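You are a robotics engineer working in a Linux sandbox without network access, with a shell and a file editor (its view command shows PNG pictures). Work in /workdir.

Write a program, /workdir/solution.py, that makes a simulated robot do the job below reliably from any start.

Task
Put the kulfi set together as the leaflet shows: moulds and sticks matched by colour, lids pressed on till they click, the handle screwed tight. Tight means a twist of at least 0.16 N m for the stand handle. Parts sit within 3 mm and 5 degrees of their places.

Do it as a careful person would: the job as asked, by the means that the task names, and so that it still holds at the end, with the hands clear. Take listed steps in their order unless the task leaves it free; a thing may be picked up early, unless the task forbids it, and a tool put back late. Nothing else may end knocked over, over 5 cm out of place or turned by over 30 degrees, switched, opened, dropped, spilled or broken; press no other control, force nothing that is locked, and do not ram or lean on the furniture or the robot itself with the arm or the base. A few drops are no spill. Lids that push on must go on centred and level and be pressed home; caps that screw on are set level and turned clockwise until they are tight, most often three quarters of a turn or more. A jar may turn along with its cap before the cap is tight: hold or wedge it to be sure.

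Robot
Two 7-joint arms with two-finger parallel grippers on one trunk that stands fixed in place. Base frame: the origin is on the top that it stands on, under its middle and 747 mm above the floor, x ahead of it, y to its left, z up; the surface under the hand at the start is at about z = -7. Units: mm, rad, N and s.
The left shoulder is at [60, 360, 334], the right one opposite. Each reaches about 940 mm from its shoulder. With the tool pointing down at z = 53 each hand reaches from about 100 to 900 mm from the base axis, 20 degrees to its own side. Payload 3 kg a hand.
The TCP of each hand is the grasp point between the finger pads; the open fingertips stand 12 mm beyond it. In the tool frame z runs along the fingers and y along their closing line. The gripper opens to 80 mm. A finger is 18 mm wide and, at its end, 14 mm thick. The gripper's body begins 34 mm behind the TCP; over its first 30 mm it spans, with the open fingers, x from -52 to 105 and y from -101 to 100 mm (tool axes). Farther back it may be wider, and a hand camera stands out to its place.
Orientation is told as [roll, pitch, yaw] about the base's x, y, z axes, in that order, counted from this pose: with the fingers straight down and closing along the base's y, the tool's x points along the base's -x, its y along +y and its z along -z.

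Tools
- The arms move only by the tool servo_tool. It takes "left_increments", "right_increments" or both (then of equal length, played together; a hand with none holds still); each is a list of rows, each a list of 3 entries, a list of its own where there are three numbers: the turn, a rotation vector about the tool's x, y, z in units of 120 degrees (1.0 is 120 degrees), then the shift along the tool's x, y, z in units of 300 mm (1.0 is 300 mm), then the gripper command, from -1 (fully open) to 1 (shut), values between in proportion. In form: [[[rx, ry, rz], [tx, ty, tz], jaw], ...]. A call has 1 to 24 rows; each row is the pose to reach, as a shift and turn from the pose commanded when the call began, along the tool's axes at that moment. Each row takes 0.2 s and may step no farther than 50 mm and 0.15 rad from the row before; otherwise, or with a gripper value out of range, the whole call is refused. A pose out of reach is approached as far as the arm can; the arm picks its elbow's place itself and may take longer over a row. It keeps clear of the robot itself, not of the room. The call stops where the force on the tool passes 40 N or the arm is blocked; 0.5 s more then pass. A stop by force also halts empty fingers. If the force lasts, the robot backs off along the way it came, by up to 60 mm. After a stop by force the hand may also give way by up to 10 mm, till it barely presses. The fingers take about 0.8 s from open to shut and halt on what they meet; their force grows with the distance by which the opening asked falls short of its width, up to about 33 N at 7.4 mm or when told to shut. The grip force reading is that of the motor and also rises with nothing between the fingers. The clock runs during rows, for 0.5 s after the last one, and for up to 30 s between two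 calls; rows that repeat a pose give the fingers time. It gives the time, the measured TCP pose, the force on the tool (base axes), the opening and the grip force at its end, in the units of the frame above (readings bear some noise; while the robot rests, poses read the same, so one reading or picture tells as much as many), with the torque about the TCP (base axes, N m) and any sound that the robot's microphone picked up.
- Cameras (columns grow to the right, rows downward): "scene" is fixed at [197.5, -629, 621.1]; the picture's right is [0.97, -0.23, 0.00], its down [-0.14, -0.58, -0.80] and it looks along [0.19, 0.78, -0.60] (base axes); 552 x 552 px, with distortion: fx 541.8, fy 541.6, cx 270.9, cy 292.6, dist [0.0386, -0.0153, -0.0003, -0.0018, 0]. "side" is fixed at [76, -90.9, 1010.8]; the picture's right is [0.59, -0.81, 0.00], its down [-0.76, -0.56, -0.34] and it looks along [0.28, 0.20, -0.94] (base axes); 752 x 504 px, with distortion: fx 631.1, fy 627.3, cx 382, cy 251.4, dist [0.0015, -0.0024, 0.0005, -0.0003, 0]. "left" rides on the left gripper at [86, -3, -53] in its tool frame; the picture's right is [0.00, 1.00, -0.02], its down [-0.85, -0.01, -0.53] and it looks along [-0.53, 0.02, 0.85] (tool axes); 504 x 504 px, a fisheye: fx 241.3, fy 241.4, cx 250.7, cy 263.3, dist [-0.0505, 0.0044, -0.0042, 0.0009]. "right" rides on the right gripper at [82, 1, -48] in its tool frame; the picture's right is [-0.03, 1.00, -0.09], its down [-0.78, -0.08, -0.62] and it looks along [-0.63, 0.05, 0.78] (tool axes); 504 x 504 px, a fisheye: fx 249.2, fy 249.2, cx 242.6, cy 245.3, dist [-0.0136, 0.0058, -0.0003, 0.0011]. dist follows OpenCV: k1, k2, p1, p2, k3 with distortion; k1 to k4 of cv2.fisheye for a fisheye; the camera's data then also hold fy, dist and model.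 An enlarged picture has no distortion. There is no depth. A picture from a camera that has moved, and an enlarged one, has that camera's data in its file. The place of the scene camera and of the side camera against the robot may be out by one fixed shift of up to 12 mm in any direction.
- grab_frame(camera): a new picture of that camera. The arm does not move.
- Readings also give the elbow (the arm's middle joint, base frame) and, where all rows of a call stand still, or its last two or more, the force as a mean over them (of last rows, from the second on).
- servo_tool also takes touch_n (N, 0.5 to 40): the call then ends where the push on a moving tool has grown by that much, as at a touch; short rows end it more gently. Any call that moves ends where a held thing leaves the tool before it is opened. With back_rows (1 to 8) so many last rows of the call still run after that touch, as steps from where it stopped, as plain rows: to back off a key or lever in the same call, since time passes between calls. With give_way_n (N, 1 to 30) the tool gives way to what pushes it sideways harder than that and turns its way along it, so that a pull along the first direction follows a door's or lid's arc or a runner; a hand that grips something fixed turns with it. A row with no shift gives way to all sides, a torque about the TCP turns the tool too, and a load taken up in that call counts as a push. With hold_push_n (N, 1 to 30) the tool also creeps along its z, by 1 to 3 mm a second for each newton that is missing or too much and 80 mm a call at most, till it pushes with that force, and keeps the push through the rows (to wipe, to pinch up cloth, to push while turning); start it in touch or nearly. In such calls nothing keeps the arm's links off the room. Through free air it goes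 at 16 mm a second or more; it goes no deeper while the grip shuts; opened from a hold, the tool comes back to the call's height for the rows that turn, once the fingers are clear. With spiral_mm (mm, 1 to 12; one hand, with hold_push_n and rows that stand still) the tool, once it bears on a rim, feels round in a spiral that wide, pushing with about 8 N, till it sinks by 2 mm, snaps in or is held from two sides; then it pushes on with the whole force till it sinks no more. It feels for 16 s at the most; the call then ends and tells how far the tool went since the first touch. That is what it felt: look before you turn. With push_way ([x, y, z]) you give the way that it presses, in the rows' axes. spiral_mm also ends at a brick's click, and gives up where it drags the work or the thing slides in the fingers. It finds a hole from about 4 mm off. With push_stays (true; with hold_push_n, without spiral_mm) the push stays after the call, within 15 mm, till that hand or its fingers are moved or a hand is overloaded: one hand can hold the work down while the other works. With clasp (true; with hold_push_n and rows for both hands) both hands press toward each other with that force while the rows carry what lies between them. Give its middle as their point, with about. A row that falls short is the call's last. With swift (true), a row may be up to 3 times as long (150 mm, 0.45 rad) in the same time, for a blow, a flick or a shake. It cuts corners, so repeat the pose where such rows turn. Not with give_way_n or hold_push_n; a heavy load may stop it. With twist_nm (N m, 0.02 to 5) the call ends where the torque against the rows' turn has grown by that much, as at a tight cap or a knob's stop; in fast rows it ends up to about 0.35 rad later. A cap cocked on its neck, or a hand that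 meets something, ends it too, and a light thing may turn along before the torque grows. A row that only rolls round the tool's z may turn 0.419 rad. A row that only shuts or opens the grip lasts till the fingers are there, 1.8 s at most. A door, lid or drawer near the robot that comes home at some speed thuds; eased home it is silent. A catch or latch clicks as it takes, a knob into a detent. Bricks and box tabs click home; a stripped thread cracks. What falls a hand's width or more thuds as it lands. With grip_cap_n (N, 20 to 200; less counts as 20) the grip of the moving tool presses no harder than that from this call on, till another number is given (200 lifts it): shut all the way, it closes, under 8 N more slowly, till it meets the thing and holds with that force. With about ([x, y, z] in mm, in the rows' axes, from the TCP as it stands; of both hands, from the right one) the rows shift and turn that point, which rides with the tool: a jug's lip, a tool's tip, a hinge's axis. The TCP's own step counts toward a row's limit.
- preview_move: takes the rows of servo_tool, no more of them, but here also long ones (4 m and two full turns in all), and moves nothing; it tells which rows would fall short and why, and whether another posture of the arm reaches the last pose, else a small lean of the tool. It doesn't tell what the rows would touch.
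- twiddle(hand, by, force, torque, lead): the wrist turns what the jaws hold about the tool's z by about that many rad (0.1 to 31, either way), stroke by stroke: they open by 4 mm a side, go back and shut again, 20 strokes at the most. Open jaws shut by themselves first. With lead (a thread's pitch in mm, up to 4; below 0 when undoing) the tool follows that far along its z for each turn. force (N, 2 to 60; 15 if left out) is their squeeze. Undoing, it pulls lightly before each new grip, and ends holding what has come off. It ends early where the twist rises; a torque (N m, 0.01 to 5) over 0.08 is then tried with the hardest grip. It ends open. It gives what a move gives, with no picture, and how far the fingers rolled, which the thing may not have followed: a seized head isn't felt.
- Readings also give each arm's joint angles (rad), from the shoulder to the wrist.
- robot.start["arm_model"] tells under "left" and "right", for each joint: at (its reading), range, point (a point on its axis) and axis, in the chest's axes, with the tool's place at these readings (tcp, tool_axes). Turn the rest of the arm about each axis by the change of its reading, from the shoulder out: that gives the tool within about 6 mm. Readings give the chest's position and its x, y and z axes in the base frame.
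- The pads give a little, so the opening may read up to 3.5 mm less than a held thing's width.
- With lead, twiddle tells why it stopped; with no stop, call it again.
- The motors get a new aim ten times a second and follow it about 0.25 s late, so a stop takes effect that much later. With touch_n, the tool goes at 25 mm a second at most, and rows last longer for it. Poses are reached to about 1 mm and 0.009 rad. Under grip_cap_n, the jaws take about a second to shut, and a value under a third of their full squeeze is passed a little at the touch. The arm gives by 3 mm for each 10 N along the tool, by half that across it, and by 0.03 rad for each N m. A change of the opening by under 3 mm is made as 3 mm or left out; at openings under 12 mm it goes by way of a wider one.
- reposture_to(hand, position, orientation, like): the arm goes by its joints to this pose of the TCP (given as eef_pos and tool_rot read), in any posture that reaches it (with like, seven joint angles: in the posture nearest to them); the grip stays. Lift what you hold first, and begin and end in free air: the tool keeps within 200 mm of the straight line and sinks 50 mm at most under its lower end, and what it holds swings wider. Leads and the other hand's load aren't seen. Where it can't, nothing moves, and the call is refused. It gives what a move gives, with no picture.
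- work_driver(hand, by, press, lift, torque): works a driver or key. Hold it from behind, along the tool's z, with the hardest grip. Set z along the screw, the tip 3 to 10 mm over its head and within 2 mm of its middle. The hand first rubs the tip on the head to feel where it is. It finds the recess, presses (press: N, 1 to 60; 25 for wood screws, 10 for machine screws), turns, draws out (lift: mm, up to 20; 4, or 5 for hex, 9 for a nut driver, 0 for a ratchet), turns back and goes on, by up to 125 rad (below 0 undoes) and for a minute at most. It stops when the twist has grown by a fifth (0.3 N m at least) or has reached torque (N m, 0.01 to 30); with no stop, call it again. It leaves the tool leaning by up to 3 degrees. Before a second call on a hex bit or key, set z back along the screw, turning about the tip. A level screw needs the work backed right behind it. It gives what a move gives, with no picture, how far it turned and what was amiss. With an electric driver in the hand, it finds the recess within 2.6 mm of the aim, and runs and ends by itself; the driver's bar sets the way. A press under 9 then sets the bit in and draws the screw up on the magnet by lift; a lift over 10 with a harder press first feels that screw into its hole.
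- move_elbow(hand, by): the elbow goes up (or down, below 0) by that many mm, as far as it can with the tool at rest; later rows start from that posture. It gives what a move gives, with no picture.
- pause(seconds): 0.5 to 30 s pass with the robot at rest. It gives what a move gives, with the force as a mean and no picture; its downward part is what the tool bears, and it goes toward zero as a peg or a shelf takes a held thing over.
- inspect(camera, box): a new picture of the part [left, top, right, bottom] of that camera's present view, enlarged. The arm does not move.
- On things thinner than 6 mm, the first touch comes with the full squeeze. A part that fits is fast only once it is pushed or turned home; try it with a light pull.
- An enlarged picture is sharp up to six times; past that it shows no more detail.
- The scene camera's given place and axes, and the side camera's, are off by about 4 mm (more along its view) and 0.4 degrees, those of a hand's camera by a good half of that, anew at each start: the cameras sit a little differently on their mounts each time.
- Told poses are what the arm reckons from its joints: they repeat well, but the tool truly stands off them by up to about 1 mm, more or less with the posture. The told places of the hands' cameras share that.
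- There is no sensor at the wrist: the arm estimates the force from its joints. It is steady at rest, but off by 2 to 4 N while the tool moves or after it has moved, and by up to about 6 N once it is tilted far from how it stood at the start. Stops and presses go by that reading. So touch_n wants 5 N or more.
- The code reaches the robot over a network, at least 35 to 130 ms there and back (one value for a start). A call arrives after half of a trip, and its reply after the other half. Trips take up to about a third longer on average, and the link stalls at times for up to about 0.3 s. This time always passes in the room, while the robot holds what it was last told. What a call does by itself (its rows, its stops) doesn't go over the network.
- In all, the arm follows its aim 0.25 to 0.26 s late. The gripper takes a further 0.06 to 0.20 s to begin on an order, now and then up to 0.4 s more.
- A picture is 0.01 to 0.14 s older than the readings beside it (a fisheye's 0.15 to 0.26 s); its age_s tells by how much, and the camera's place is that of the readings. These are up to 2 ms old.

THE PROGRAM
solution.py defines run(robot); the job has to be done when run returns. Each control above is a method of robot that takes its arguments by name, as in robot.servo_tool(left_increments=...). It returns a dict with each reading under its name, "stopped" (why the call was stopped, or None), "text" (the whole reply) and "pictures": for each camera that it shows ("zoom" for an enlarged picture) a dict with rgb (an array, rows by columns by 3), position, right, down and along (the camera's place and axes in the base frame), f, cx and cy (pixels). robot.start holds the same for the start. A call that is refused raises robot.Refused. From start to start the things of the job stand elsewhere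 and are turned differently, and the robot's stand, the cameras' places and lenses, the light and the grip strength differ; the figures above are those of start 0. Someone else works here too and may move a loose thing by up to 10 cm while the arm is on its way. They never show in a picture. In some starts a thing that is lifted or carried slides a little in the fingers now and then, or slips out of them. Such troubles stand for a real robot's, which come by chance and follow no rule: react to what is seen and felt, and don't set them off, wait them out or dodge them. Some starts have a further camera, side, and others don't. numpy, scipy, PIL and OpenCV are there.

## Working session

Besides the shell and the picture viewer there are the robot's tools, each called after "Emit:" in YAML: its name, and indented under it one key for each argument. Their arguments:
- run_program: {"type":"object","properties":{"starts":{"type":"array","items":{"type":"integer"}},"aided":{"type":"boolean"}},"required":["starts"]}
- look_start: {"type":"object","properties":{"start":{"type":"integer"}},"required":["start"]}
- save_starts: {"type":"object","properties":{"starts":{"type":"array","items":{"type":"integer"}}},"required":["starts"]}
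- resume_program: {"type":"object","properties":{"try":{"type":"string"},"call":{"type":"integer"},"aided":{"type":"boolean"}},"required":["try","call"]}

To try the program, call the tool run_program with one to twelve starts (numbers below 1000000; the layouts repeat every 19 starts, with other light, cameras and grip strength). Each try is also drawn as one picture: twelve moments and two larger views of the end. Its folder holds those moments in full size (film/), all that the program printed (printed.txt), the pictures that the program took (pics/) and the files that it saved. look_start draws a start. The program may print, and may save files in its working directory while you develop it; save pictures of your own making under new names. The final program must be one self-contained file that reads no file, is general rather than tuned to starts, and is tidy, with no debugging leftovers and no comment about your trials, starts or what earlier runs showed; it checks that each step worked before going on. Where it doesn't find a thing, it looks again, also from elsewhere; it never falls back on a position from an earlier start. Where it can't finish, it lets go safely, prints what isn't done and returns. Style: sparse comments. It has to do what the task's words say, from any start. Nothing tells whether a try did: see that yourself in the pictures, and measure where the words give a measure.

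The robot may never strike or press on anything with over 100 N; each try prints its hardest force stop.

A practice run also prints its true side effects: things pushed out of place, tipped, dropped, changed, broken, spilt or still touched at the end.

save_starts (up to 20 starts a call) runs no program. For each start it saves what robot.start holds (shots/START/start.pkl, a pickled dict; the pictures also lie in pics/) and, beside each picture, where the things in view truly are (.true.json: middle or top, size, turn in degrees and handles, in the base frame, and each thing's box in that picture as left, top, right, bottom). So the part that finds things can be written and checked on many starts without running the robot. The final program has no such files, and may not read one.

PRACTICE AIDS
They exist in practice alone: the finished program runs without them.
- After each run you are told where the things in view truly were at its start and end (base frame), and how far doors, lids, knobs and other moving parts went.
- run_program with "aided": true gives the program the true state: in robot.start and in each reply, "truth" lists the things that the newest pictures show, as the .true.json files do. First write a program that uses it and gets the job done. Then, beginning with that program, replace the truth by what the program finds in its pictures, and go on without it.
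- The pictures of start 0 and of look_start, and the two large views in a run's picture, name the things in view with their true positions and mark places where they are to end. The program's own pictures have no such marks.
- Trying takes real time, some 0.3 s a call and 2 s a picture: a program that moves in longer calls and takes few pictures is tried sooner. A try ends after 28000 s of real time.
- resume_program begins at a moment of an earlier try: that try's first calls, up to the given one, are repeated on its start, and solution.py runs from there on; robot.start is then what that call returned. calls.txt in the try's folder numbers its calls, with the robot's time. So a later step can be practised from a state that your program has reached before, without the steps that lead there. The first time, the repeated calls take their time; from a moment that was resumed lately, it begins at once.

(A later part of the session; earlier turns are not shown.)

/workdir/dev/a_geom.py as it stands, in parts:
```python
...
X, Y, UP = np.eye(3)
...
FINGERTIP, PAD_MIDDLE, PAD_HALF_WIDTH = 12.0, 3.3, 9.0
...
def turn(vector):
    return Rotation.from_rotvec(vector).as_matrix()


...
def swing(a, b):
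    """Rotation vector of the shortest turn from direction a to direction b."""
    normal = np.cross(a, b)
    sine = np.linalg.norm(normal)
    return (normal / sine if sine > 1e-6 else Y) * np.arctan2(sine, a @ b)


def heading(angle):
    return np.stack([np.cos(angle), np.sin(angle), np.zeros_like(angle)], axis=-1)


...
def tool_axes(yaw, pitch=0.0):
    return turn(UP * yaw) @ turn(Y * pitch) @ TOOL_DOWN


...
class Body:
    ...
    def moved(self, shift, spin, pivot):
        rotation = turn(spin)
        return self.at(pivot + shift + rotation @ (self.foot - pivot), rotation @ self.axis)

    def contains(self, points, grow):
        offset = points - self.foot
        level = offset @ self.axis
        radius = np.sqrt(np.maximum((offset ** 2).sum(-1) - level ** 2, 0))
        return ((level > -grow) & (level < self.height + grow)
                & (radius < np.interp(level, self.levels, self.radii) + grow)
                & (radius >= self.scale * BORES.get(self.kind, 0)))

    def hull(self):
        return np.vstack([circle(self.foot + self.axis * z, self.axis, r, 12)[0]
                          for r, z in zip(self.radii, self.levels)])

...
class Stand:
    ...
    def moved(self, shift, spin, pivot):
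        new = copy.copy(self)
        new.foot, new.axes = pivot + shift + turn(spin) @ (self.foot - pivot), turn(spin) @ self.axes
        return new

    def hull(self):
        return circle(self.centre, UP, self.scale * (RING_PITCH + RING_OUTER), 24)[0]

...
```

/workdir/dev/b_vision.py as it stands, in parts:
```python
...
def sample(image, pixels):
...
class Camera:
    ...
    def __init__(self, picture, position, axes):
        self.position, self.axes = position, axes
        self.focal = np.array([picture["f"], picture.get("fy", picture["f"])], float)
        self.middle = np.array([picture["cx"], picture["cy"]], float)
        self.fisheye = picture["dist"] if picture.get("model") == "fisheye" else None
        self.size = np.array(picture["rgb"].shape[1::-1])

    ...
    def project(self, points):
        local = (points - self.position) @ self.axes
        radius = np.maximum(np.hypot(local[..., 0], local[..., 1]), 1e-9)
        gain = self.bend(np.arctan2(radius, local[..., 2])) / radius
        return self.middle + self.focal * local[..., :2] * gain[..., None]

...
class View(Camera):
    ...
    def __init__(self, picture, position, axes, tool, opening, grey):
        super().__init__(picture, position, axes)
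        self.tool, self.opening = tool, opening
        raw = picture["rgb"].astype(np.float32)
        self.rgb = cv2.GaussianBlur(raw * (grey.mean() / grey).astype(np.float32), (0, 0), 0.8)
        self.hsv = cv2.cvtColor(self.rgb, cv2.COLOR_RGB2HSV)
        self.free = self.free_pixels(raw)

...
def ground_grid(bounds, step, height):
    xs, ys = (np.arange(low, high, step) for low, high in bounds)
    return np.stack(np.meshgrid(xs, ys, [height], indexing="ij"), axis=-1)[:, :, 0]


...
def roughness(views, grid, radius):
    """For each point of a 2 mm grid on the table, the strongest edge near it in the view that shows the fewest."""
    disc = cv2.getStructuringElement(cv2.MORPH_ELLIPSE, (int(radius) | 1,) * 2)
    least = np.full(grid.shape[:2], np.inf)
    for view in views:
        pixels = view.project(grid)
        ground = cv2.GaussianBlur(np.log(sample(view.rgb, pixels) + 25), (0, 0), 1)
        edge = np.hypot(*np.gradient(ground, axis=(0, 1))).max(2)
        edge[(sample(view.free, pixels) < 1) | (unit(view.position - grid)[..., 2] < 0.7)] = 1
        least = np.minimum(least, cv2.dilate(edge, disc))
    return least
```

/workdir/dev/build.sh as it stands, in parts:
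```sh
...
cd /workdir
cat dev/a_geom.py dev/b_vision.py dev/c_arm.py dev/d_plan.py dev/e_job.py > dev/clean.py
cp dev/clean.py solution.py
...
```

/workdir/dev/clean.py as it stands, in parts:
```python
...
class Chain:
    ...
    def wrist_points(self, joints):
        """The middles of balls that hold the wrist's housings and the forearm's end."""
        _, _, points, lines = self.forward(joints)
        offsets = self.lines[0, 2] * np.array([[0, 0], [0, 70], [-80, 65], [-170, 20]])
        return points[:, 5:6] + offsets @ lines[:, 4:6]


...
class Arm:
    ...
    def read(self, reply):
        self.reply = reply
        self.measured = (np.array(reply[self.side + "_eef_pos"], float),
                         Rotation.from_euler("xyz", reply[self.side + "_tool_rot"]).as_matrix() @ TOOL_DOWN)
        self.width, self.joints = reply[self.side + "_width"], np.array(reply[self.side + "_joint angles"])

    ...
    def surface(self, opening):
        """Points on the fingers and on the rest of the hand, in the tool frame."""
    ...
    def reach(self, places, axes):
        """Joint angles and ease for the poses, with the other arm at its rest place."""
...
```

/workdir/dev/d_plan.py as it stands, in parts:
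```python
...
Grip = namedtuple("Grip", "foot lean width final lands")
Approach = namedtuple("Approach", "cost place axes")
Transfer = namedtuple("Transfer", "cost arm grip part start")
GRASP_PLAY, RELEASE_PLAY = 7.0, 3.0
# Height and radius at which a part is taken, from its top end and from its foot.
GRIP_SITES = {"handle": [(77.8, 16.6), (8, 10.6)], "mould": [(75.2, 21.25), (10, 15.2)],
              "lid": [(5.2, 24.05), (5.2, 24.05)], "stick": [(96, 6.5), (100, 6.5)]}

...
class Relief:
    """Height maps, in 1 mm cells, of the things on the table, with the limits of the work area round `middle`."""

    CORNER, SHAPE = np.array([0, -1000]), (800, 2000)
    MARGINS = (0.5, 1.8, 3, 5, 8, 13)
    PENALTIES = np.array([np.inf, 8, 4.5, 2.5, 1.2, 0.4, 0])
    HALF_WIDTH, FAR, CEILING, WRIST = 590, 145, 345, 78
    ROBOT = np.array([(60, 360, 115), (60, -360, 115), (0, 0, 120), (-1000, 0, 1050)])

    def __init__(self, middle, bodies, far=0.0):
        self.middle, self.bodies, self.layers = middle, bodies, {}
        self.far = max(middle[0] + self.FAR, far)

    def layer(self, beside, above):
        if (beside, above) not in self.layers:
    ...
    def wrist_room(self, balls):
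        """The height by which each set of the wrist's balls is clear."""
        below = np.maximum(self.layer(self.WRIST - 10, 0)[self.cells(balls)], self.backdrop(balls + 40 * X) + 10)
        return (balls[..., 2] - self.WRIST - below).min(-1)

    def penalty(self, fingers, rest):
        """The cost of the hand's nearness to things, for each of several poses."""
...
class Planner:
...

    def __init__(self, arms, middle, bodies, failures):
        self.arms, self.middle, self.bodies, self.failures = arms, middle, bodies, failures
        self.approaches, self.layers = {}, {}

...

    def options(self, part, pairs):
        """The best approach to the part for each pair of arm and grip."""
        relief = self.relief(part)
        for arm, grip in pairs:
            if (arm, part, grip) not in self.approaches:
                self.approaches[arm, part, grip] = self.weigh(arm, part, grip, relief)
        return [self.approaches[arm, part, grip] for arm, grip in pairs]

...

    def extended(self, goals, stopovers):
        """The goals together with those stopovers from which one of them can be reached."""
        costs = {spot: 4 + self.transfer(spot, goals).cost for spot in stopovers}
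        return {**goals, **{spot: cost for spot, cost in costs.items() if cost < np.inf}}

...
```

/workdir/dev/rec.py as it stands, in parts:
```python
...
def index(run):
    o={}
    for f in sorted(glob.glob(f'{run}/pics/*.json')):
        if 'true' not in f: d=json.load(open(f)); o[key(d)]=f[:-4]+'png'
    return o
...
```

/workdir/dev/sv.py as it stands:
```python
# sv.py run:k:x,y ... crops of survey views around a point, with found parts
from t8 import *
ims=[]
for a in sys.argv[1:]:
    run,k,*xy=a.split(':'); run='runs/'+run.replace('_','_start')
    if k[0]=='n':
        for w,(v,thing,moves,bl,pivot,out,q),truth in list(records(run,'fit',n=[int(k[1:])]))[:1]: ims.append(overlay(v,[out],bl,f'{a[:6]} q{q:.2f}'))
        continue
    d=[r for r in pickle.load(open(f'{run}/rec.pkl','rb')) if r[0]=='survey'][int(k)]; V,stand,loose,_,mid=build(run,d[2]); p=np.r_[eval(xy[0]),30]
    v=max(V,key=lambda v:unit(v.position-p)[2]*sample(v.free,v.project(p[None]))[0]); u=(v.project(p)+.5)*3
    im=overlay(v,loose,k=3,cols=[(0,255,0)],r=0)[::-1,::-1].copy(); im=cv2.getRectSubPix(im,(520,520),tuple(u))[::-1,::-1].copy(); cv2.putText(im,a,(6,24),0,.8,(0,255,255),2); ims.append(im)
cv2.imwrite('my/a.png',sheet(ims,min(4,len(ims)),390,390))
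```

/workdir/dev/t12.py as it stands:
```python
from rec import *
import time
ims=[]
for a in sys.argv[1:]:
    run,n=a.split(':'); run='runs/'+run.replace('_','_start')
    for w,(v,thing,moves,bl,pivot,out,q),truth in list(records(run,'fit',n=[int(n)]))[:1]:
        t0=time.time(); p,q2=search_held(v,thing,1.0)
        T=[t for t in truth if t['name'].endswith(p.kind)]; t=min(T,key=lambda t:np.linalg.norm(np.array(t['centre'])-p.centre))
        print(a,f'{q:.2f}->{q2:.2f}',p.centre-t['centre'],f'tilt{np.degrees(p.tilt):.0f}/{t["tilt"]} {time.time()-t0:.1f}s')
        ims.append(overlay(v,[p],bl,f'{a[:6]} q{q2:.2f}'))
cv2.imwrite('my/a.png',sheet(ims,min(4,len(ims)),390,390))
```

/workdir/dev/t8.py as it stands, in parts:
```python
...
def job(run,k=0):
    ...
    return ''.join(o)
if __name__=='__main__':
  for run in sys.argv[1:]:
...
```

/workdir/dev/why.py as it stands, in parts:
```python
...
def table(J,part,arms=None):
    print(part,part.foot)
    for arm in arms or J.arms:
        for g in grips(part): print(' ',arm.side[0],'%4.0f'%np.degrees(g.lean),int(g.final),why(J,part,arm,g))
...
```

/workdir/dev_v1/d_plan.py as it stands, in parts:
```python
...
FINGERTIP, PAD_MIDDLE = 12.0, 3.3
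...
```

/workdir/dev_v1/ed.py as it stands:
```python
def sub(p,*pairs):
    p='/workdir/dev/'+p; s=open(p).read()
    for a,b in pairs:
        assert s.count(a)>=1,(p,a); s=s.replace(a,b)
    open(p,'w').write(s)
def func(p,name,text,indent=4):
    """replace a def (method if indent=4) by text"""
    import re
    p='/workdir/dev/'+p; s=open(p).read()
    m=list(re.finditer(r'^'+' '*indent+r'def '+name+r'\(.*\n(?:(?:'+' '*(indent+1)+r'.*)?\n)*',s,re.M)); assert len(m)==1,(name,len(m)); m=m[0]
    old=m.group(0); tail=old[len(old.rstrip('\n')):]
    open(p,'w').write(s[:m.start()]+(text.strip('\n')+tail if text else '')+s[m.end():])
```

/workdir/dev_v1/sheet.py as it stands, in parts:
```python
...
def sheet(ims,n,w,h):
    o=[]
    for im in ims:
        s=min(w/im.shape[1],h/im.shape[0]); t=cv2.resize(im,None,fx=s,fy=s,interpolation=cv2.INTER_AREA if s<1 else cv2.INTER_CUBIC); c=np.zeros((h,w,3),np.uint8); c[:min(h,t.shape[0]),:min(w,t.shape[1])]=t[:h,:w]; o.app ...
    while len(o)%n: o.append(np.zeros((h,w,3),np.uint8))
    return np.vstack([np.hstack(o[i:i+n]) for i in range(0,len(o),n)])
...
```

View /workdir/my/a.png

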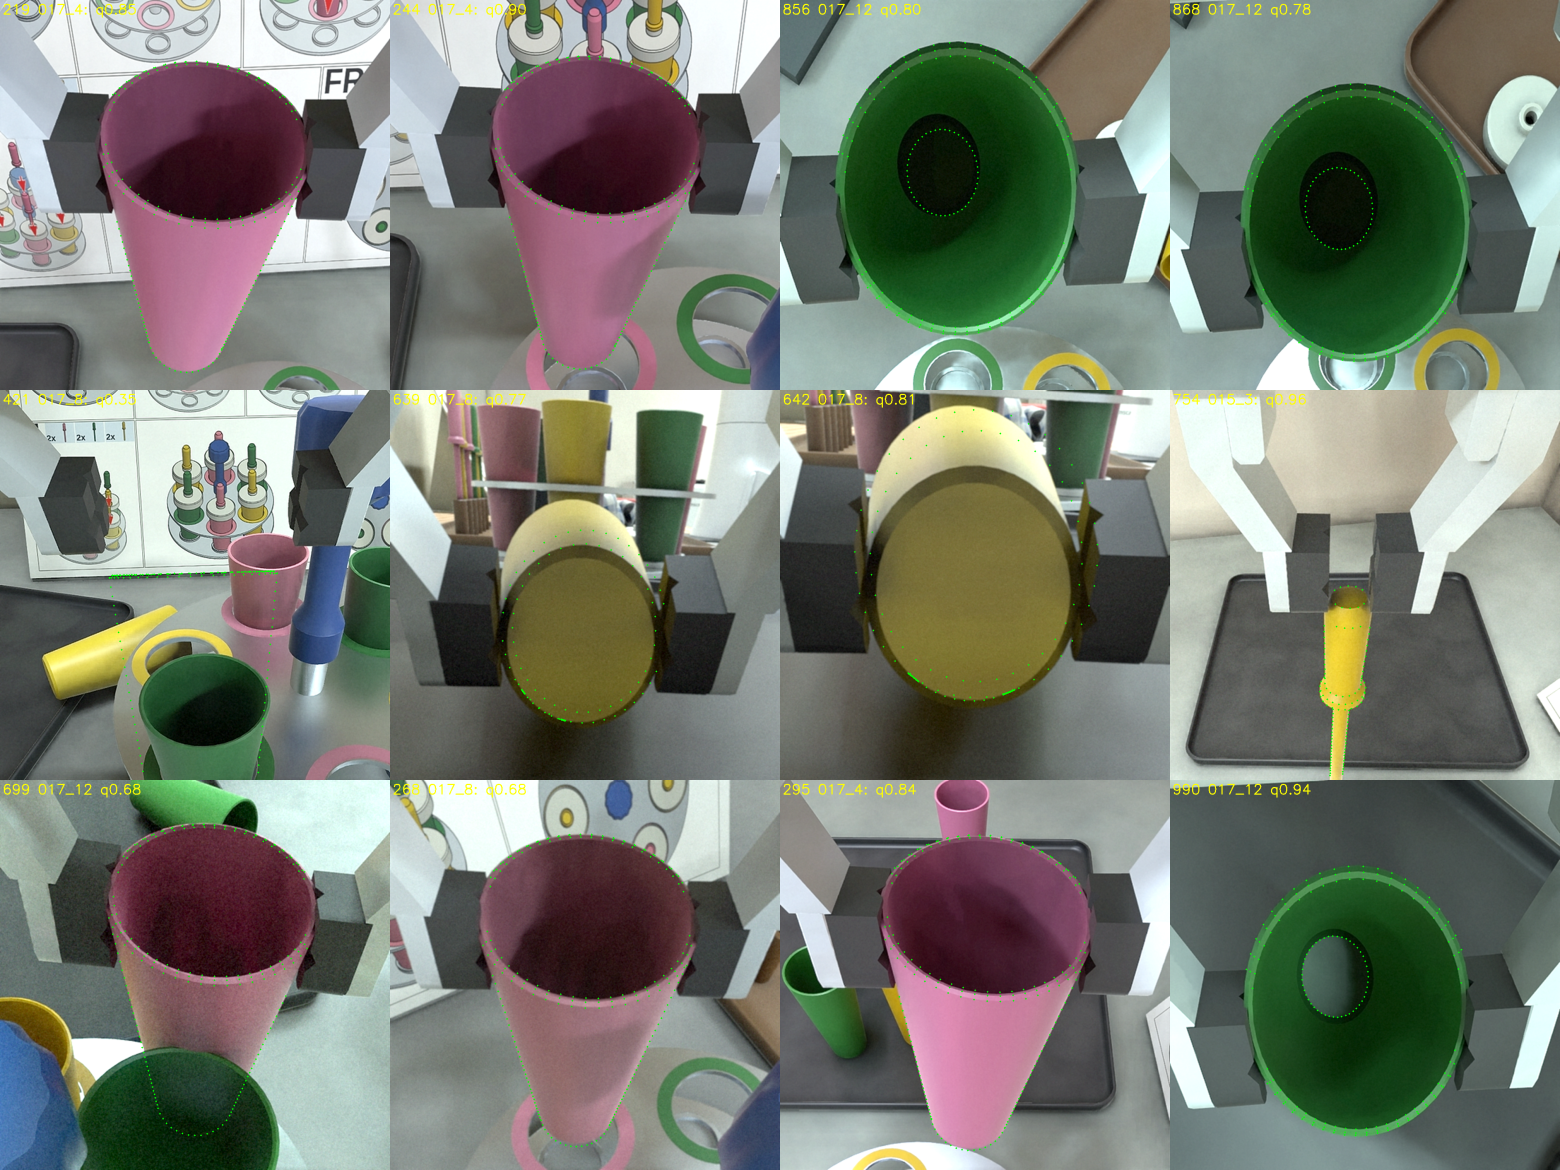

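```bash
cd /workdir && export OMP_NUM_THREADS=1 && awk '{n=substr($1,2)+0} n>=610 && n<=645' runs/017_start8/log.txt | cut -c1-150; grep -h -B6 "width" runs/01[5-7]*/log.txt | grep -E "PLAN|width" | awk '/PLAN/{k=$5; for(i=1;i<=NF;i++){if($i~/^w[0-9]/)w=substr($i,2); if($i~/^lean/)l=$i}} /width/{printf "%s %s %.1f\n",k,l,$4-w}' | sort | awk '{k=$1" "$2; s[k]=s[k]" "$3} END{for(k in s) print k, s[k]}' | sort | cut -c1-140
```

```text
[610 1012s]   fit locate_stand stand q0.81 d[1.2 0.3 0. ] yaw-0.8 err[ 0.4 -0.3] tt0
[612 1018s]   feel 6 touch left over [-0.  -0.1  6.1] F [ 0.4  0.2 10.2]
[616 1022s]   fit locate_stand stand q0.83 d[ 0.1 -0.3  0. ] yaw-0.1 err[ 0.4 -0.7] tt0
[617 1022s]   fit locate yellow mould q0.96 d[-0.1  0.3 -0.5] tilt0.0/0.0 err[ 0.3  0.1 -0.6] tt0
[617 1022s]   BOOK yellow mould home [-0.1  0.3 -0.5] tilt0.0  err[ 0.3  0.1 -0.6] tt0
[617 1022s] PLAN yellow mould [373.4 311.9  26.4] az-0.06 left lean-106 w32.6 cost11.4/2.3 cpu19
[625 1052s]   fit locate yellow mould q0.95 d[ 0.2 -0.7 -0.1] tilt1.3/95.0 err[ 0.3 -0.5  0.6] tt94
[629 1059s]   fit locate yellow mould q0.90 d[ 0.   0.2 -0.1] tilt0.4/94.6 err[ 0.4 -0.3  0.4] tt94
[631 1063s]   feel 8 free left over [-0.3  0.4 -0.2] F [-1.6 -1.3  0.1]
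[632 1064s]   width 30.1 q [0.1, 0.24, 0.08, 2.76, 1.0, 0.35, -1.78]
[639 1094s]   fit locate_held yellow mould q0.43 d[ 0.1 -1.1  0.3] tilt1.1/83.5 err[0.5 2.8 6.6] tt92
[642 1095s]   fit locate_held yellow mould q0.90 d[-0.7 -1.9  0.4] tilt1.1/104.0 err[-0.3 -5.  -9.6] tt92
[642 1095s] TROUBLE there is no place for the yellow mould
handle lean0  -0.3 -0.5 -0.5 -0.5 -0.5 -0.5 -0.6 -0.6 -0.6 -0.7 -0.7 -0.9 -1.0 -1.5 -1.7 -1.7
lid lean-12  -0.9 -1.0
lid lean0  -0.9 -0.9 -1.1 -1.1 -1.1 -1.2 -1.2 -1.2 -1.2 -1.2 -1.2 -1.2 -1.2 -1.2 -1.3 -1.3 -1.3 -1.3 -1.3 -1.3 -1.4 -1.4 -1.4 -1.4 -1.4 -1.4
lid lean12  -0.9 -1.0
lid lean24  -1.0 -1.0 -1.2
lid lean36  -1.0 -1.2
mould lean-106  -2.5
mould lean-12  -1.8 -2.4 -2.5 -3.2 -3.2 -3.5 -3.7 -4.1 -4.6
mould lean-24  -3.6 -4.0 -4.2
mould lean-42  -4.1
mould lean-43  -3.2
mould lean-67  -4.7
mould lean-70  -3.8
mould lean0  -1.8 -2.9 -2.9 -3.9 -4.0
mould lean12  -1.0 -1.7 -2.1 -2.5 -2.8 -2.9 -2.9 -3.1 -3.2 -3.2 -3.2 -3.5 -3.5 -3.6 -3.6 -3.6 -3.7 -3.7 -3.7 -3.7 -3.7 -3.8 -3.9 -4.0 -4.1 -
mould lean24  -1.8 -1.8 -3.2 -3.7 -4.0 -4.1 -4.2 -4.5
mould lean36  -1.2 -1.5 -1.8 -2.4 -2.8 -2.9 -3.2 -3.2 -3.6 -3.7 -3.8 -4.0 -4.0 -4.1
mould lean48  -1.5 -1.7 -2.8 -3.2
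mould lean61  -4.2
mould lean78  -2.9
mould lean85  -3.7
mould lean90  -2.1
mould lean91  -3.7
stick lean-12  -0.6
stick lean0  -0.4 -0.4 -0.4 -0.4 -0.4 -0.5 -0.5 -0.5 -0.5 -0.5 -0.5 -0.5 -0.5 -0.5 -0.6 -0.6 -0.6 -0.6 -0.6 -0.6 -0.6 -0.6 -0.6 -0.6 -0.6 -0
stick lean12  -0.6 -0.6
```

```bash
cd /workdir && export OMP_NUM_THREADS=1 && for x in 012_start2:342 015_start11:802 015_start3:958; do r=${x%:*}; n=${x#*:}; awk -v a=$((n-14)) -v b=$((n)) '{n=substr($1,2)+0} n>=a && n<=b' runs/$r/log.txt | grep -v "fit locate " | cut -c1-130; echo; done; cat > /tmp/w.py <<'EOF'
import sys; sys.path.insert(0,'/workdir/dev')
from why import *
J=job('runs/017_start9',1); print(J.middle,J.stand.scale)
for p in J.loose:
    if p.kind=='handle': print(p.axis); table(J,p,J.arms[:1])
EOF
python /tmp/w.py; python dev/sv.py 017_9:1:445,301 017_7:4:275,223 017_4:2:84,194 017_17:-1:284,-476
```

```text
[339 556s]   feel 8 free left over [-0.3  0.3  0.1] F [-2.6  0.3  0. ]
[340 558s]   width 45.6 q [-0.29, 0.12, -0.19, 2.66, 0.06, 0.99, -0.01]
[342 564s]   !! servo_tool stopped in row 7 (left hand): the held thing left the tool; the commanded pose is now the measured one 
[342 564s] TROUBLE the green mould slipped out of the fingers

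[788 1304s]   BOOK yellow stick home [-1.4  0.9 -0.2] tilt0.4  err[ 0.2 -1.1  1.5] tt0
[788 1304s] PLAN green stick [ 429.7 -217.2    0.9] az1.00 right lean0 w14.1 cost0.2/0.1 cpu1
[800 1321s]   feel 8 free left over [0.3 0.1 0.1] F [-1.3  0.3  2.9]
[801 1322s]   width 13.5 q [0.17, 0.05, 0.19, 2.74, -0.02, 0.36, -0.4]
[802 1324s]   !! servo_tool stopped in row 5 (right hand): the held thing left the tool; the commanded pose is now the measured on
[802 1324s] TROUBLE the green stick slipped out of the fingers

[958 1424s]   !! servo_tool stopped in row 14 (right hand): the held thing left the tool; the commanded pose is now the measured o
[958 1424s] TROUBLE the yellow stick slipped out of the fingers

[363. 182.  -1.] 1.0619084997607398
[ 0. -1. -0.]
blue handle [430. 347.  16.]
  l -139 0 ................................................
  l   43 0 ................................................
  l -133 0 ................................................
  l   49 0 ................................................
  l -127 0 ..........,,,,,.................................
  l   55 0 ................................................
  l -121 0 .........,,,,,,,................................
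  l   61 0 ................................................
  l -115 0 .........,,,,,,,................................
  l   67 0 ................................................
  l -109 0 .........,,,,,,,................................
  l   73 0 ................................................
  l -103 0 ................................................
  l   79 0 ................................................
  l  -97 0 ................................................
  l   85 0 ................................................
  l  -91 0 ................................................
  l   91 0 ................................................
  l  -85 0 ................................................
  l   97 0 ................................................
  l  -79 0 ................................................
  l  103 0 ................................................
  l  -73 0 ................................................
  l  109 0 .................................,,,,,,,........
  l  -67 0 ................................................
  l  115 0 .................................,,,,,,,........
  l  -61 0 ................................................
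  l  121 0 .................................,,,,,,,........
  l  -55 0 ................................................
  l  127 0 ..................................,,,,,.........
  l  -49 0 ................................................
  l  133 0 ................................................
  l  -43 0 ................................................
  l  139 0 ................................................
```

View /workdir/my/a.png

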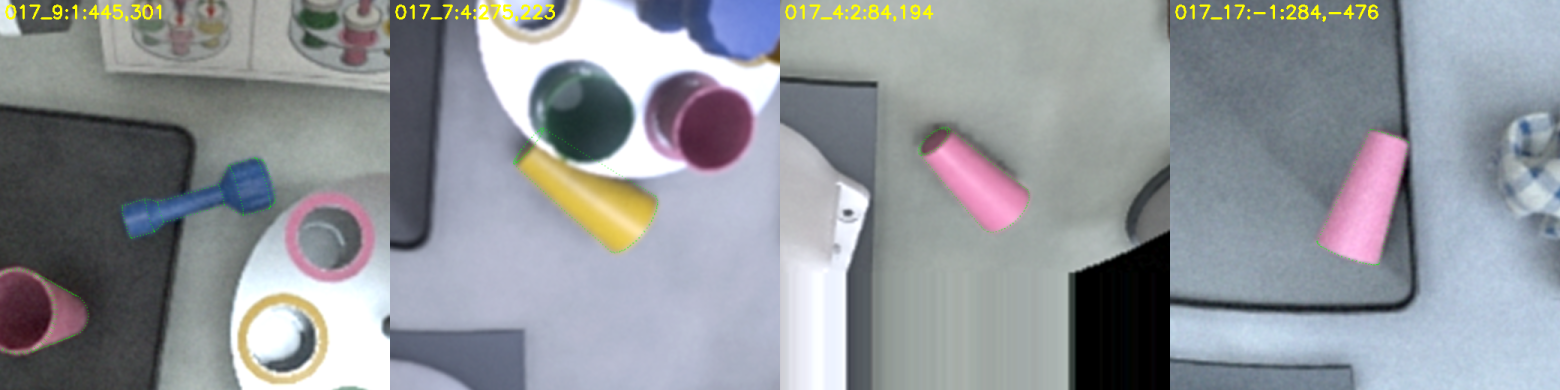

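```bash
cd /workdir && export OMP_NUM_THREADS=1
cat > dev/t13.py <<'EOF'
from t8 import *
RUNS=[f'runs/012_start{k}' for k in (0,2,5,10)]+[f'runs/015_start{k}' for k in (1,3,6,11,13,16)]+[f'runs/017_start{k}' for k in (4,7,8,9,12,17)]
if __name__=='__main__':
  ims=[]
  for run in RUNS:
    J=job(run); x,y,z=J.middle
    grid=ground_grid(((380,660),(y-280,y+280)),2,z)
    v=min(J.views,key=lambda v:abs(v.position[1]-y)); g=sample(v.rgb,v.project(grid))[...,::-1]
    r=roughness(J.views,grid,3)
    im=np.vstack([np.dstack([np.clip(r/0.07,0,1)*255]*3),np.clip(g*200/np.percentile(g,90),0,255)]).astype(np.uint8)[::-1,::-1].copy()
    cv2.putText(im,run[9:],(3,15),0,.5,(0,0,255),1); ims.append(im)
  cv2.imwrite('my/a.png',sheet(ims,6,260,260))
EOF
python dev/t13.py
```

```text
(no output)
```

View /workdir/my/a.png

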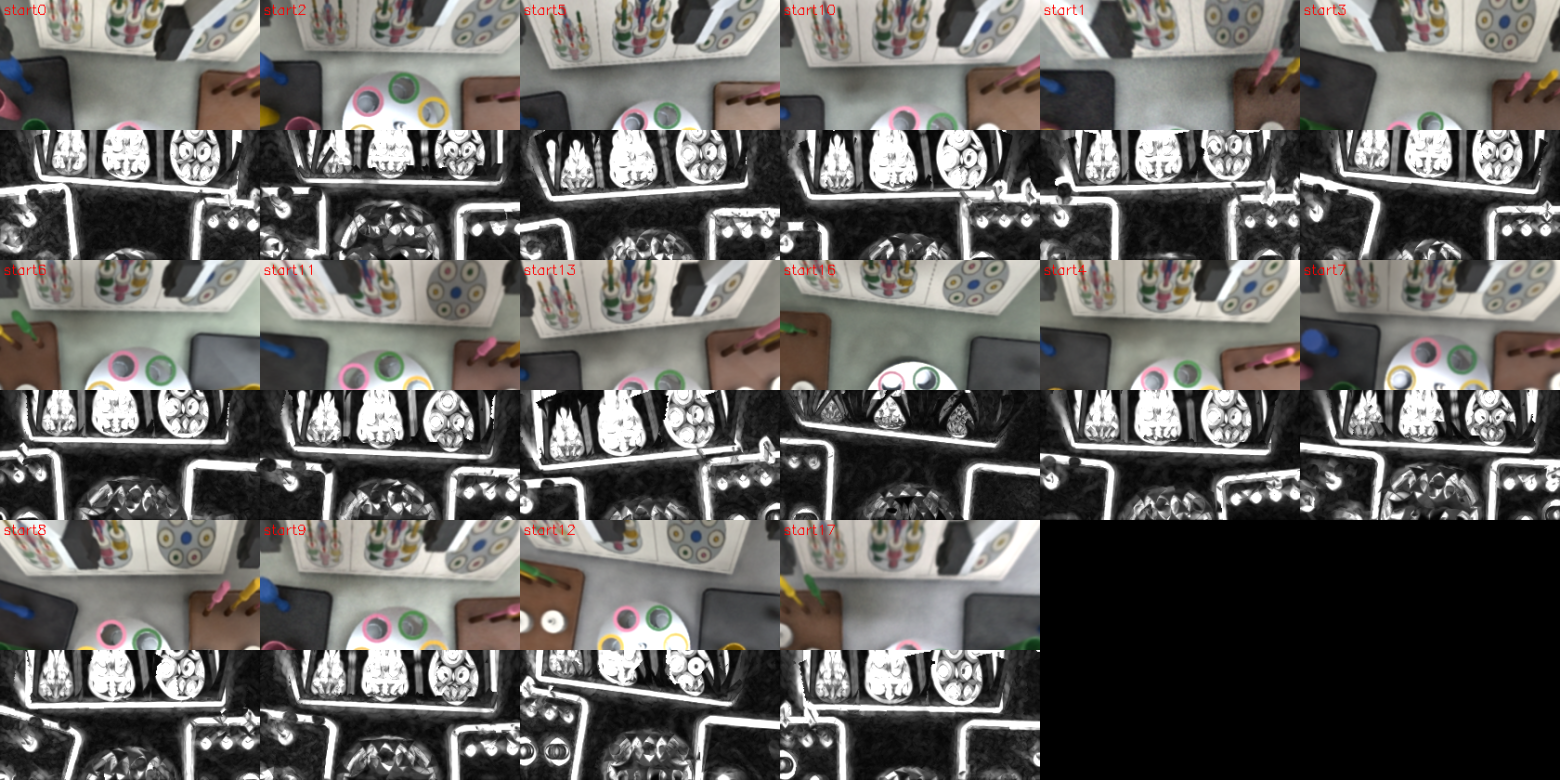

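```bash
cd /workdir && export OMP_NUM_THREADS=1 && cp -r dev dev_bak5 && cat > /tmp/e2.py <<'EOF'
import sys; sys.path.insert(0,'/workdir/dev')
from ed import *
sub('b_vision.py',('''        least = np.minimum(least, cv2.dilate(edge, disc))
    return least
''','''        least = np.minimum(least, cv2.dilate(edge, disc))
    return least


def leaflet_foot(views, stand):
    """The least x of the leaflet, whose foot is the first long straight edge behind the stand."""
    x, y, z = stand.foot
    grid = ground_grid(((x + stand.radius, x + 400), (y - 90, y + 90)), 2, z)
    rough = roughness(views, grid, 3) > 0.04
    columns = np.arange(rough.shape[1])
    for row in range(10, len(rough) - 10):
        for slope in np.arange(-0.2, 0.21, 0.02):
            if rough[row + np.rint(slope * (columns - columns.mean())).astype(int), columns].mean() > 0.9:
                return grid[row, 0, 0] - 150 * abs(slope)
    return 0.0
'''))
sub('d_plan.py',
('''# Height and radius at which a part is taken, from its top end and from its foot.
GRIP_SITES = {"handle": [(77.8, 16.6), (8, 10.6)], "mould": [(75.2, 21.25), (10, 15.2)],
              "lid": [(5.2, 24.05), (5.2, 24.05)], "stick": [(96, 6.5), (100, 6.5)]}''',
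'''# Heights and radii at which a part can be taken, the usual one first.
GRIP_SITES = {"handle": [(77.8, 16.6), (45, 6.7), (8, 10.6)], "mould": [(75.2, 21.25), (42, 18.2), (10, 15.2)],
              "lid": [(5.2, 24.05)], "stick": [(96, 6.5), (55, 2.9)]}'''),
('''Transfer = namedtuple("Transfer", "cost arm grip part start")
''','''Transfer = namedtuple("Transfer", "cost arm grip part start")
Shove = namedtuple("Shove", "cost arm stroke part start")
'''),
('''    """Height maps, in 1 mm cells, of the things on the table, with the limits of the work area round `middle`."""''',
 '''    """Height maps, in 1 mm cells, of the things on the table. The work area lies round `middle`, up to x = `far`."""'''),
('HALF_WIDTH, FAR, CEILING, WRIST = 590, 145, 345, 78','HALF_WIDTH, CEILING, WRIST = 590, 345, 78'),
('''    def __init__(self, middle, bodies, far=0.0):
        self.middle, self.bodies, self.layers = middle, bodies, {}
        self.far = max(middle[0] + self.FAR, far)
''','''    def __init__(self, middle, far, bodies):
        self.middle, self.far, self.bodies, self.layers = middle, far, bodies, {}
'''))
func('d_plan.py','grips','''
def side_grip(part, site, lean, slant=0.0):
    """The grip across one of the part's sites. Close over the floor, the part is held nearer to the fingertips."""
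    level, radius = part.scale * np.array(GRIP_SITES[part.kind][site])
    corner = np.array([-PAD_HALF_WIDTH * np.clip(slant / 0.4, -1, 1), 0, FINGERTIP - PAD_MIDDLE])
    drop = PAD_HALF_WIDTH * abs(np.sin(slant)) + corner[2] * np.cos(slant)
    room = (part.foot + level * part.axis)[2] - part.hull()[:, 2].min() - 0.8
    contact = PAD_MIDDLE * UP + max(1 - room / drop, 0) * corner
    final = site == 0 and {"handle": lean == 0, "lid": False}.get(part.kind, abs(lean) < 1.8)
    return Grip(tuple(np.round(contact - level * UP @ tool_axes(0, lean), 2)), lean, 2 * radius, final, room < drop)


def grips(part):
    """The ways to take the part from above as it stands or lies."""
    found = []
    if part.kind == "lid" and part.tilt < 0.7:
        found.append(Grip((0, 0, FINGERTIP + 11.8 * part.scale + 0.5), 0.0, 14.4 * part.scale, True, True))
    if part.upright:
        return found + [side_grip(part, 0, slant, slant) for slant in np.radians(np.arange(-48, 49, 12))]
    return found + [side_grip(part, site, slant + tilt, slant) for site in range(len(GRIP_SITES[part.kind]))
                    for slant in np.radians(np.arange(-48, 49, 12 if site else 6)) for tilt in (-part.tilt, part.tilt)]
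''',0)
s=open('/workdir/dev/d_plan.py').read()
a=s.index('    def __init__(self, arms, middle, bodies, failures):'); b=s.index('    def options(self, part, pairs):')
s=s[:a]+'''    def __init__(self, arms, relief, failures):
        self.arms, self.relief, self.bodies, self.failures = arms, relief, relief.bodies, failures
        self.approaches = {}

    def relief_round(self, part):
        """The relief without the part and what it sits on."""
        others = [body for body in self.bodies if body is not part and
                  (body.kind == "plate" or not part.upright or np.linalg.norm((body.centre - part.centre)[:2]) > 8)]
        relief = Relief(self.relief.middle, max(self.relief.far, part.hull()[:, 0].max() + 20), others)
        if len(others) == len(self.bodies):
            relief.layers = self.relief.layers
        return relief

    def rate(self, arm, places, axes, opening, relief, cost):
        """Adds to the poses' costs for nearness to things, to the arm's limits and to poses that failed."""
        cost = cost + np.arccos(-axes[:, 2, 2].clip(-1, 1))
        rows = np.flatnonzero(cost < np.inf)
        cost[rows] += relief.penalty(*(places[rows, None] + points @ axes[rows].swapaxes(1, 2)
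                                       for points in arm.surface(opening)))
        rows = np.flatnonzero(cost < np.inf)
        if len(rows):
            lifts = np.array([0, 70, 170])[:, None, None] * UP
            joints, ease = arm.reach((places[rows] + lifts).reshape(-1, 3), np.tile(axes[rows], (len(lifts), 1, 1)))
            joints, ease = joints[:len(rows)], ease.reshape(len(lifts), -1).min(0)
            balls = arm.chain.wrist_points(joints)
            aside = relief.HALF_WIDTH - 50 - np.abs(balls[..., 1] - relief.middle[1]).max(1)
            ease = np.min([ease, relief.wrist_room(balls) / 15, aside / 20], axis=0)
            cost[rows] += np.where(ease > 0, 1.5 * (1 - ease) ** 2 + 0.15 * np.abs(joints[:, 6]), np.inf)
        for culprit, failed in self.failures:
            alike = np.exp(-((axes - failed.axes) ** 2).sum((1, 2)))
            cost += (culprit is arm) * (np.linalg.norm(places - failed.place, axis=1) < 25) * (1 + 4 * alike)
        return cost

    def weigh(self, arm, part, grip, relief):
        spins = np.radians(np.arange(0, 360, 7.5)) + np.arctan2(part.axis[1], part.axis[0])
        axes = turn(swing(UP, part.axis)) @ turn(np.outer(spins, UP)) @ tool_axes(0, grip.lean)
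        places = part.foot - axes @ grip.foot
        roll = np.abs(axes[:, 2, 1])
        opening = grip.width + (GRASP_PLAY if part in self.bodies else RELEASE_PLAY)
        cost = self.rate(arm, places, axes, opening, relief,
                         np.where((roll < (0.15 if grip.lands else 0.3)) & (axes[:, 2, 2] < 0.3), 4 * roll, np.inf))
        return Approach(cost.min(), places[cost.argmin()], axes[cost.argmin()])

'''+s[b:]
s=s.replace('relief = self.relief(part)','relief = self.relief_round(part)')
s=s.replace('''    def extended(self, goals, stopovers):''','''    def pick_up(self, part):
        """The easiest way to take the part, for a hand-over to the other arm."""
        pairs = [(arm, grip) for arm in self.arms for grip in grips(part) if np.cos(grip.lean) < -0.85]
        return min((Transfer(start.cost + 6, *pair, part, start) for pair, start in zip(pairs, self.options(part, pairs))),
                   key=lambda plan: plan.cost)

    def shoves(self, part, length):
        """Ways to push the part along the table with shut fingers."""
        relief = self.relief_round(part)
        axes = np.array([tool_axes(yaw, pitch) for yaw in np.radians(np.arange(0, 360, 15)) for pitch in (-0.4, 0, 0.3)])
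        middle = part.foot + part.axis * part.height * (0.5 if part.kind in ("mould", "lid") else 0.8)
        for way in heading(np.arctan2(part.axis[1], part.axis[0]) + np.arange(8) * np.pi / 4):
            swept = np.linspace(part.hull() + 10 * way, part.hull() + length * way, 4)
            if any(body.contains(swept, -1).any() and not body.contains(swept[0], -1).sum() > body.contains(swept[1:], -1).sum()
                   for body in relief.bodies):
                continue
            behind = middle - np.outer(np.arange(0, 140, 2), way)
            tip = behind[part.contains(behind, 18)][-1] - 4 * UP
            places, stroke = tip - FINGERTIP * axes[:, :, 2], (length + 8) * way
            for arm in self.arms:
                cost = self.rate(arm, places, axes, 0, self.relief, 2 * np.abs(axes[:, :, 1] @ way))
                for share in (0.5, 1):
                    cost = self.rate(arm, places + share * stroke, axes, 0, relief, cost)
                start = Approach(cost.min() / 2, places[cost.argmin()], axes[cost.argmin()])
                if start.cost < np.inf and not arm.held:
                    yield Shove(start.cost + 8, arm, stroke, part.moved(length * way, 0 * UP, part.foot), start)

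    def extended(self, goals, stopovers):''')
open('/workdir/dev/d_plan.py','w').write(s)
EOF
python /tmp/e2.py; grep -n "Relief(\|Planner(\|mistakes\|unsure" dev/e_job.py
```

```text
10:        self.loose, self.unsure, self.mistakes, self.sockets, self.views = [], [], [], [], []
20:        relief = Relief(self.middle, self.bodies())
99:        relief = Relief(self.middle, self.bodies())
145:                standing, self.unsure = find_parts(views, self.wanted(), self.stand, self.bounds(), self.mistakes)
146:                self.loose, self.views = standing + self.unsure, views
171:        self.unsure.remove(guess)
176:            self.mistakes.append(guess)
205:            self.mistakes.append(part)
261:        return Planner(self.arms, self.middle, self.bodies(), self.failures)
474:            unsure = [part for part in self.unsure if part.kind == kinds[0]]
476:            if unsure:
477:                self.examine(unsure[0])
```

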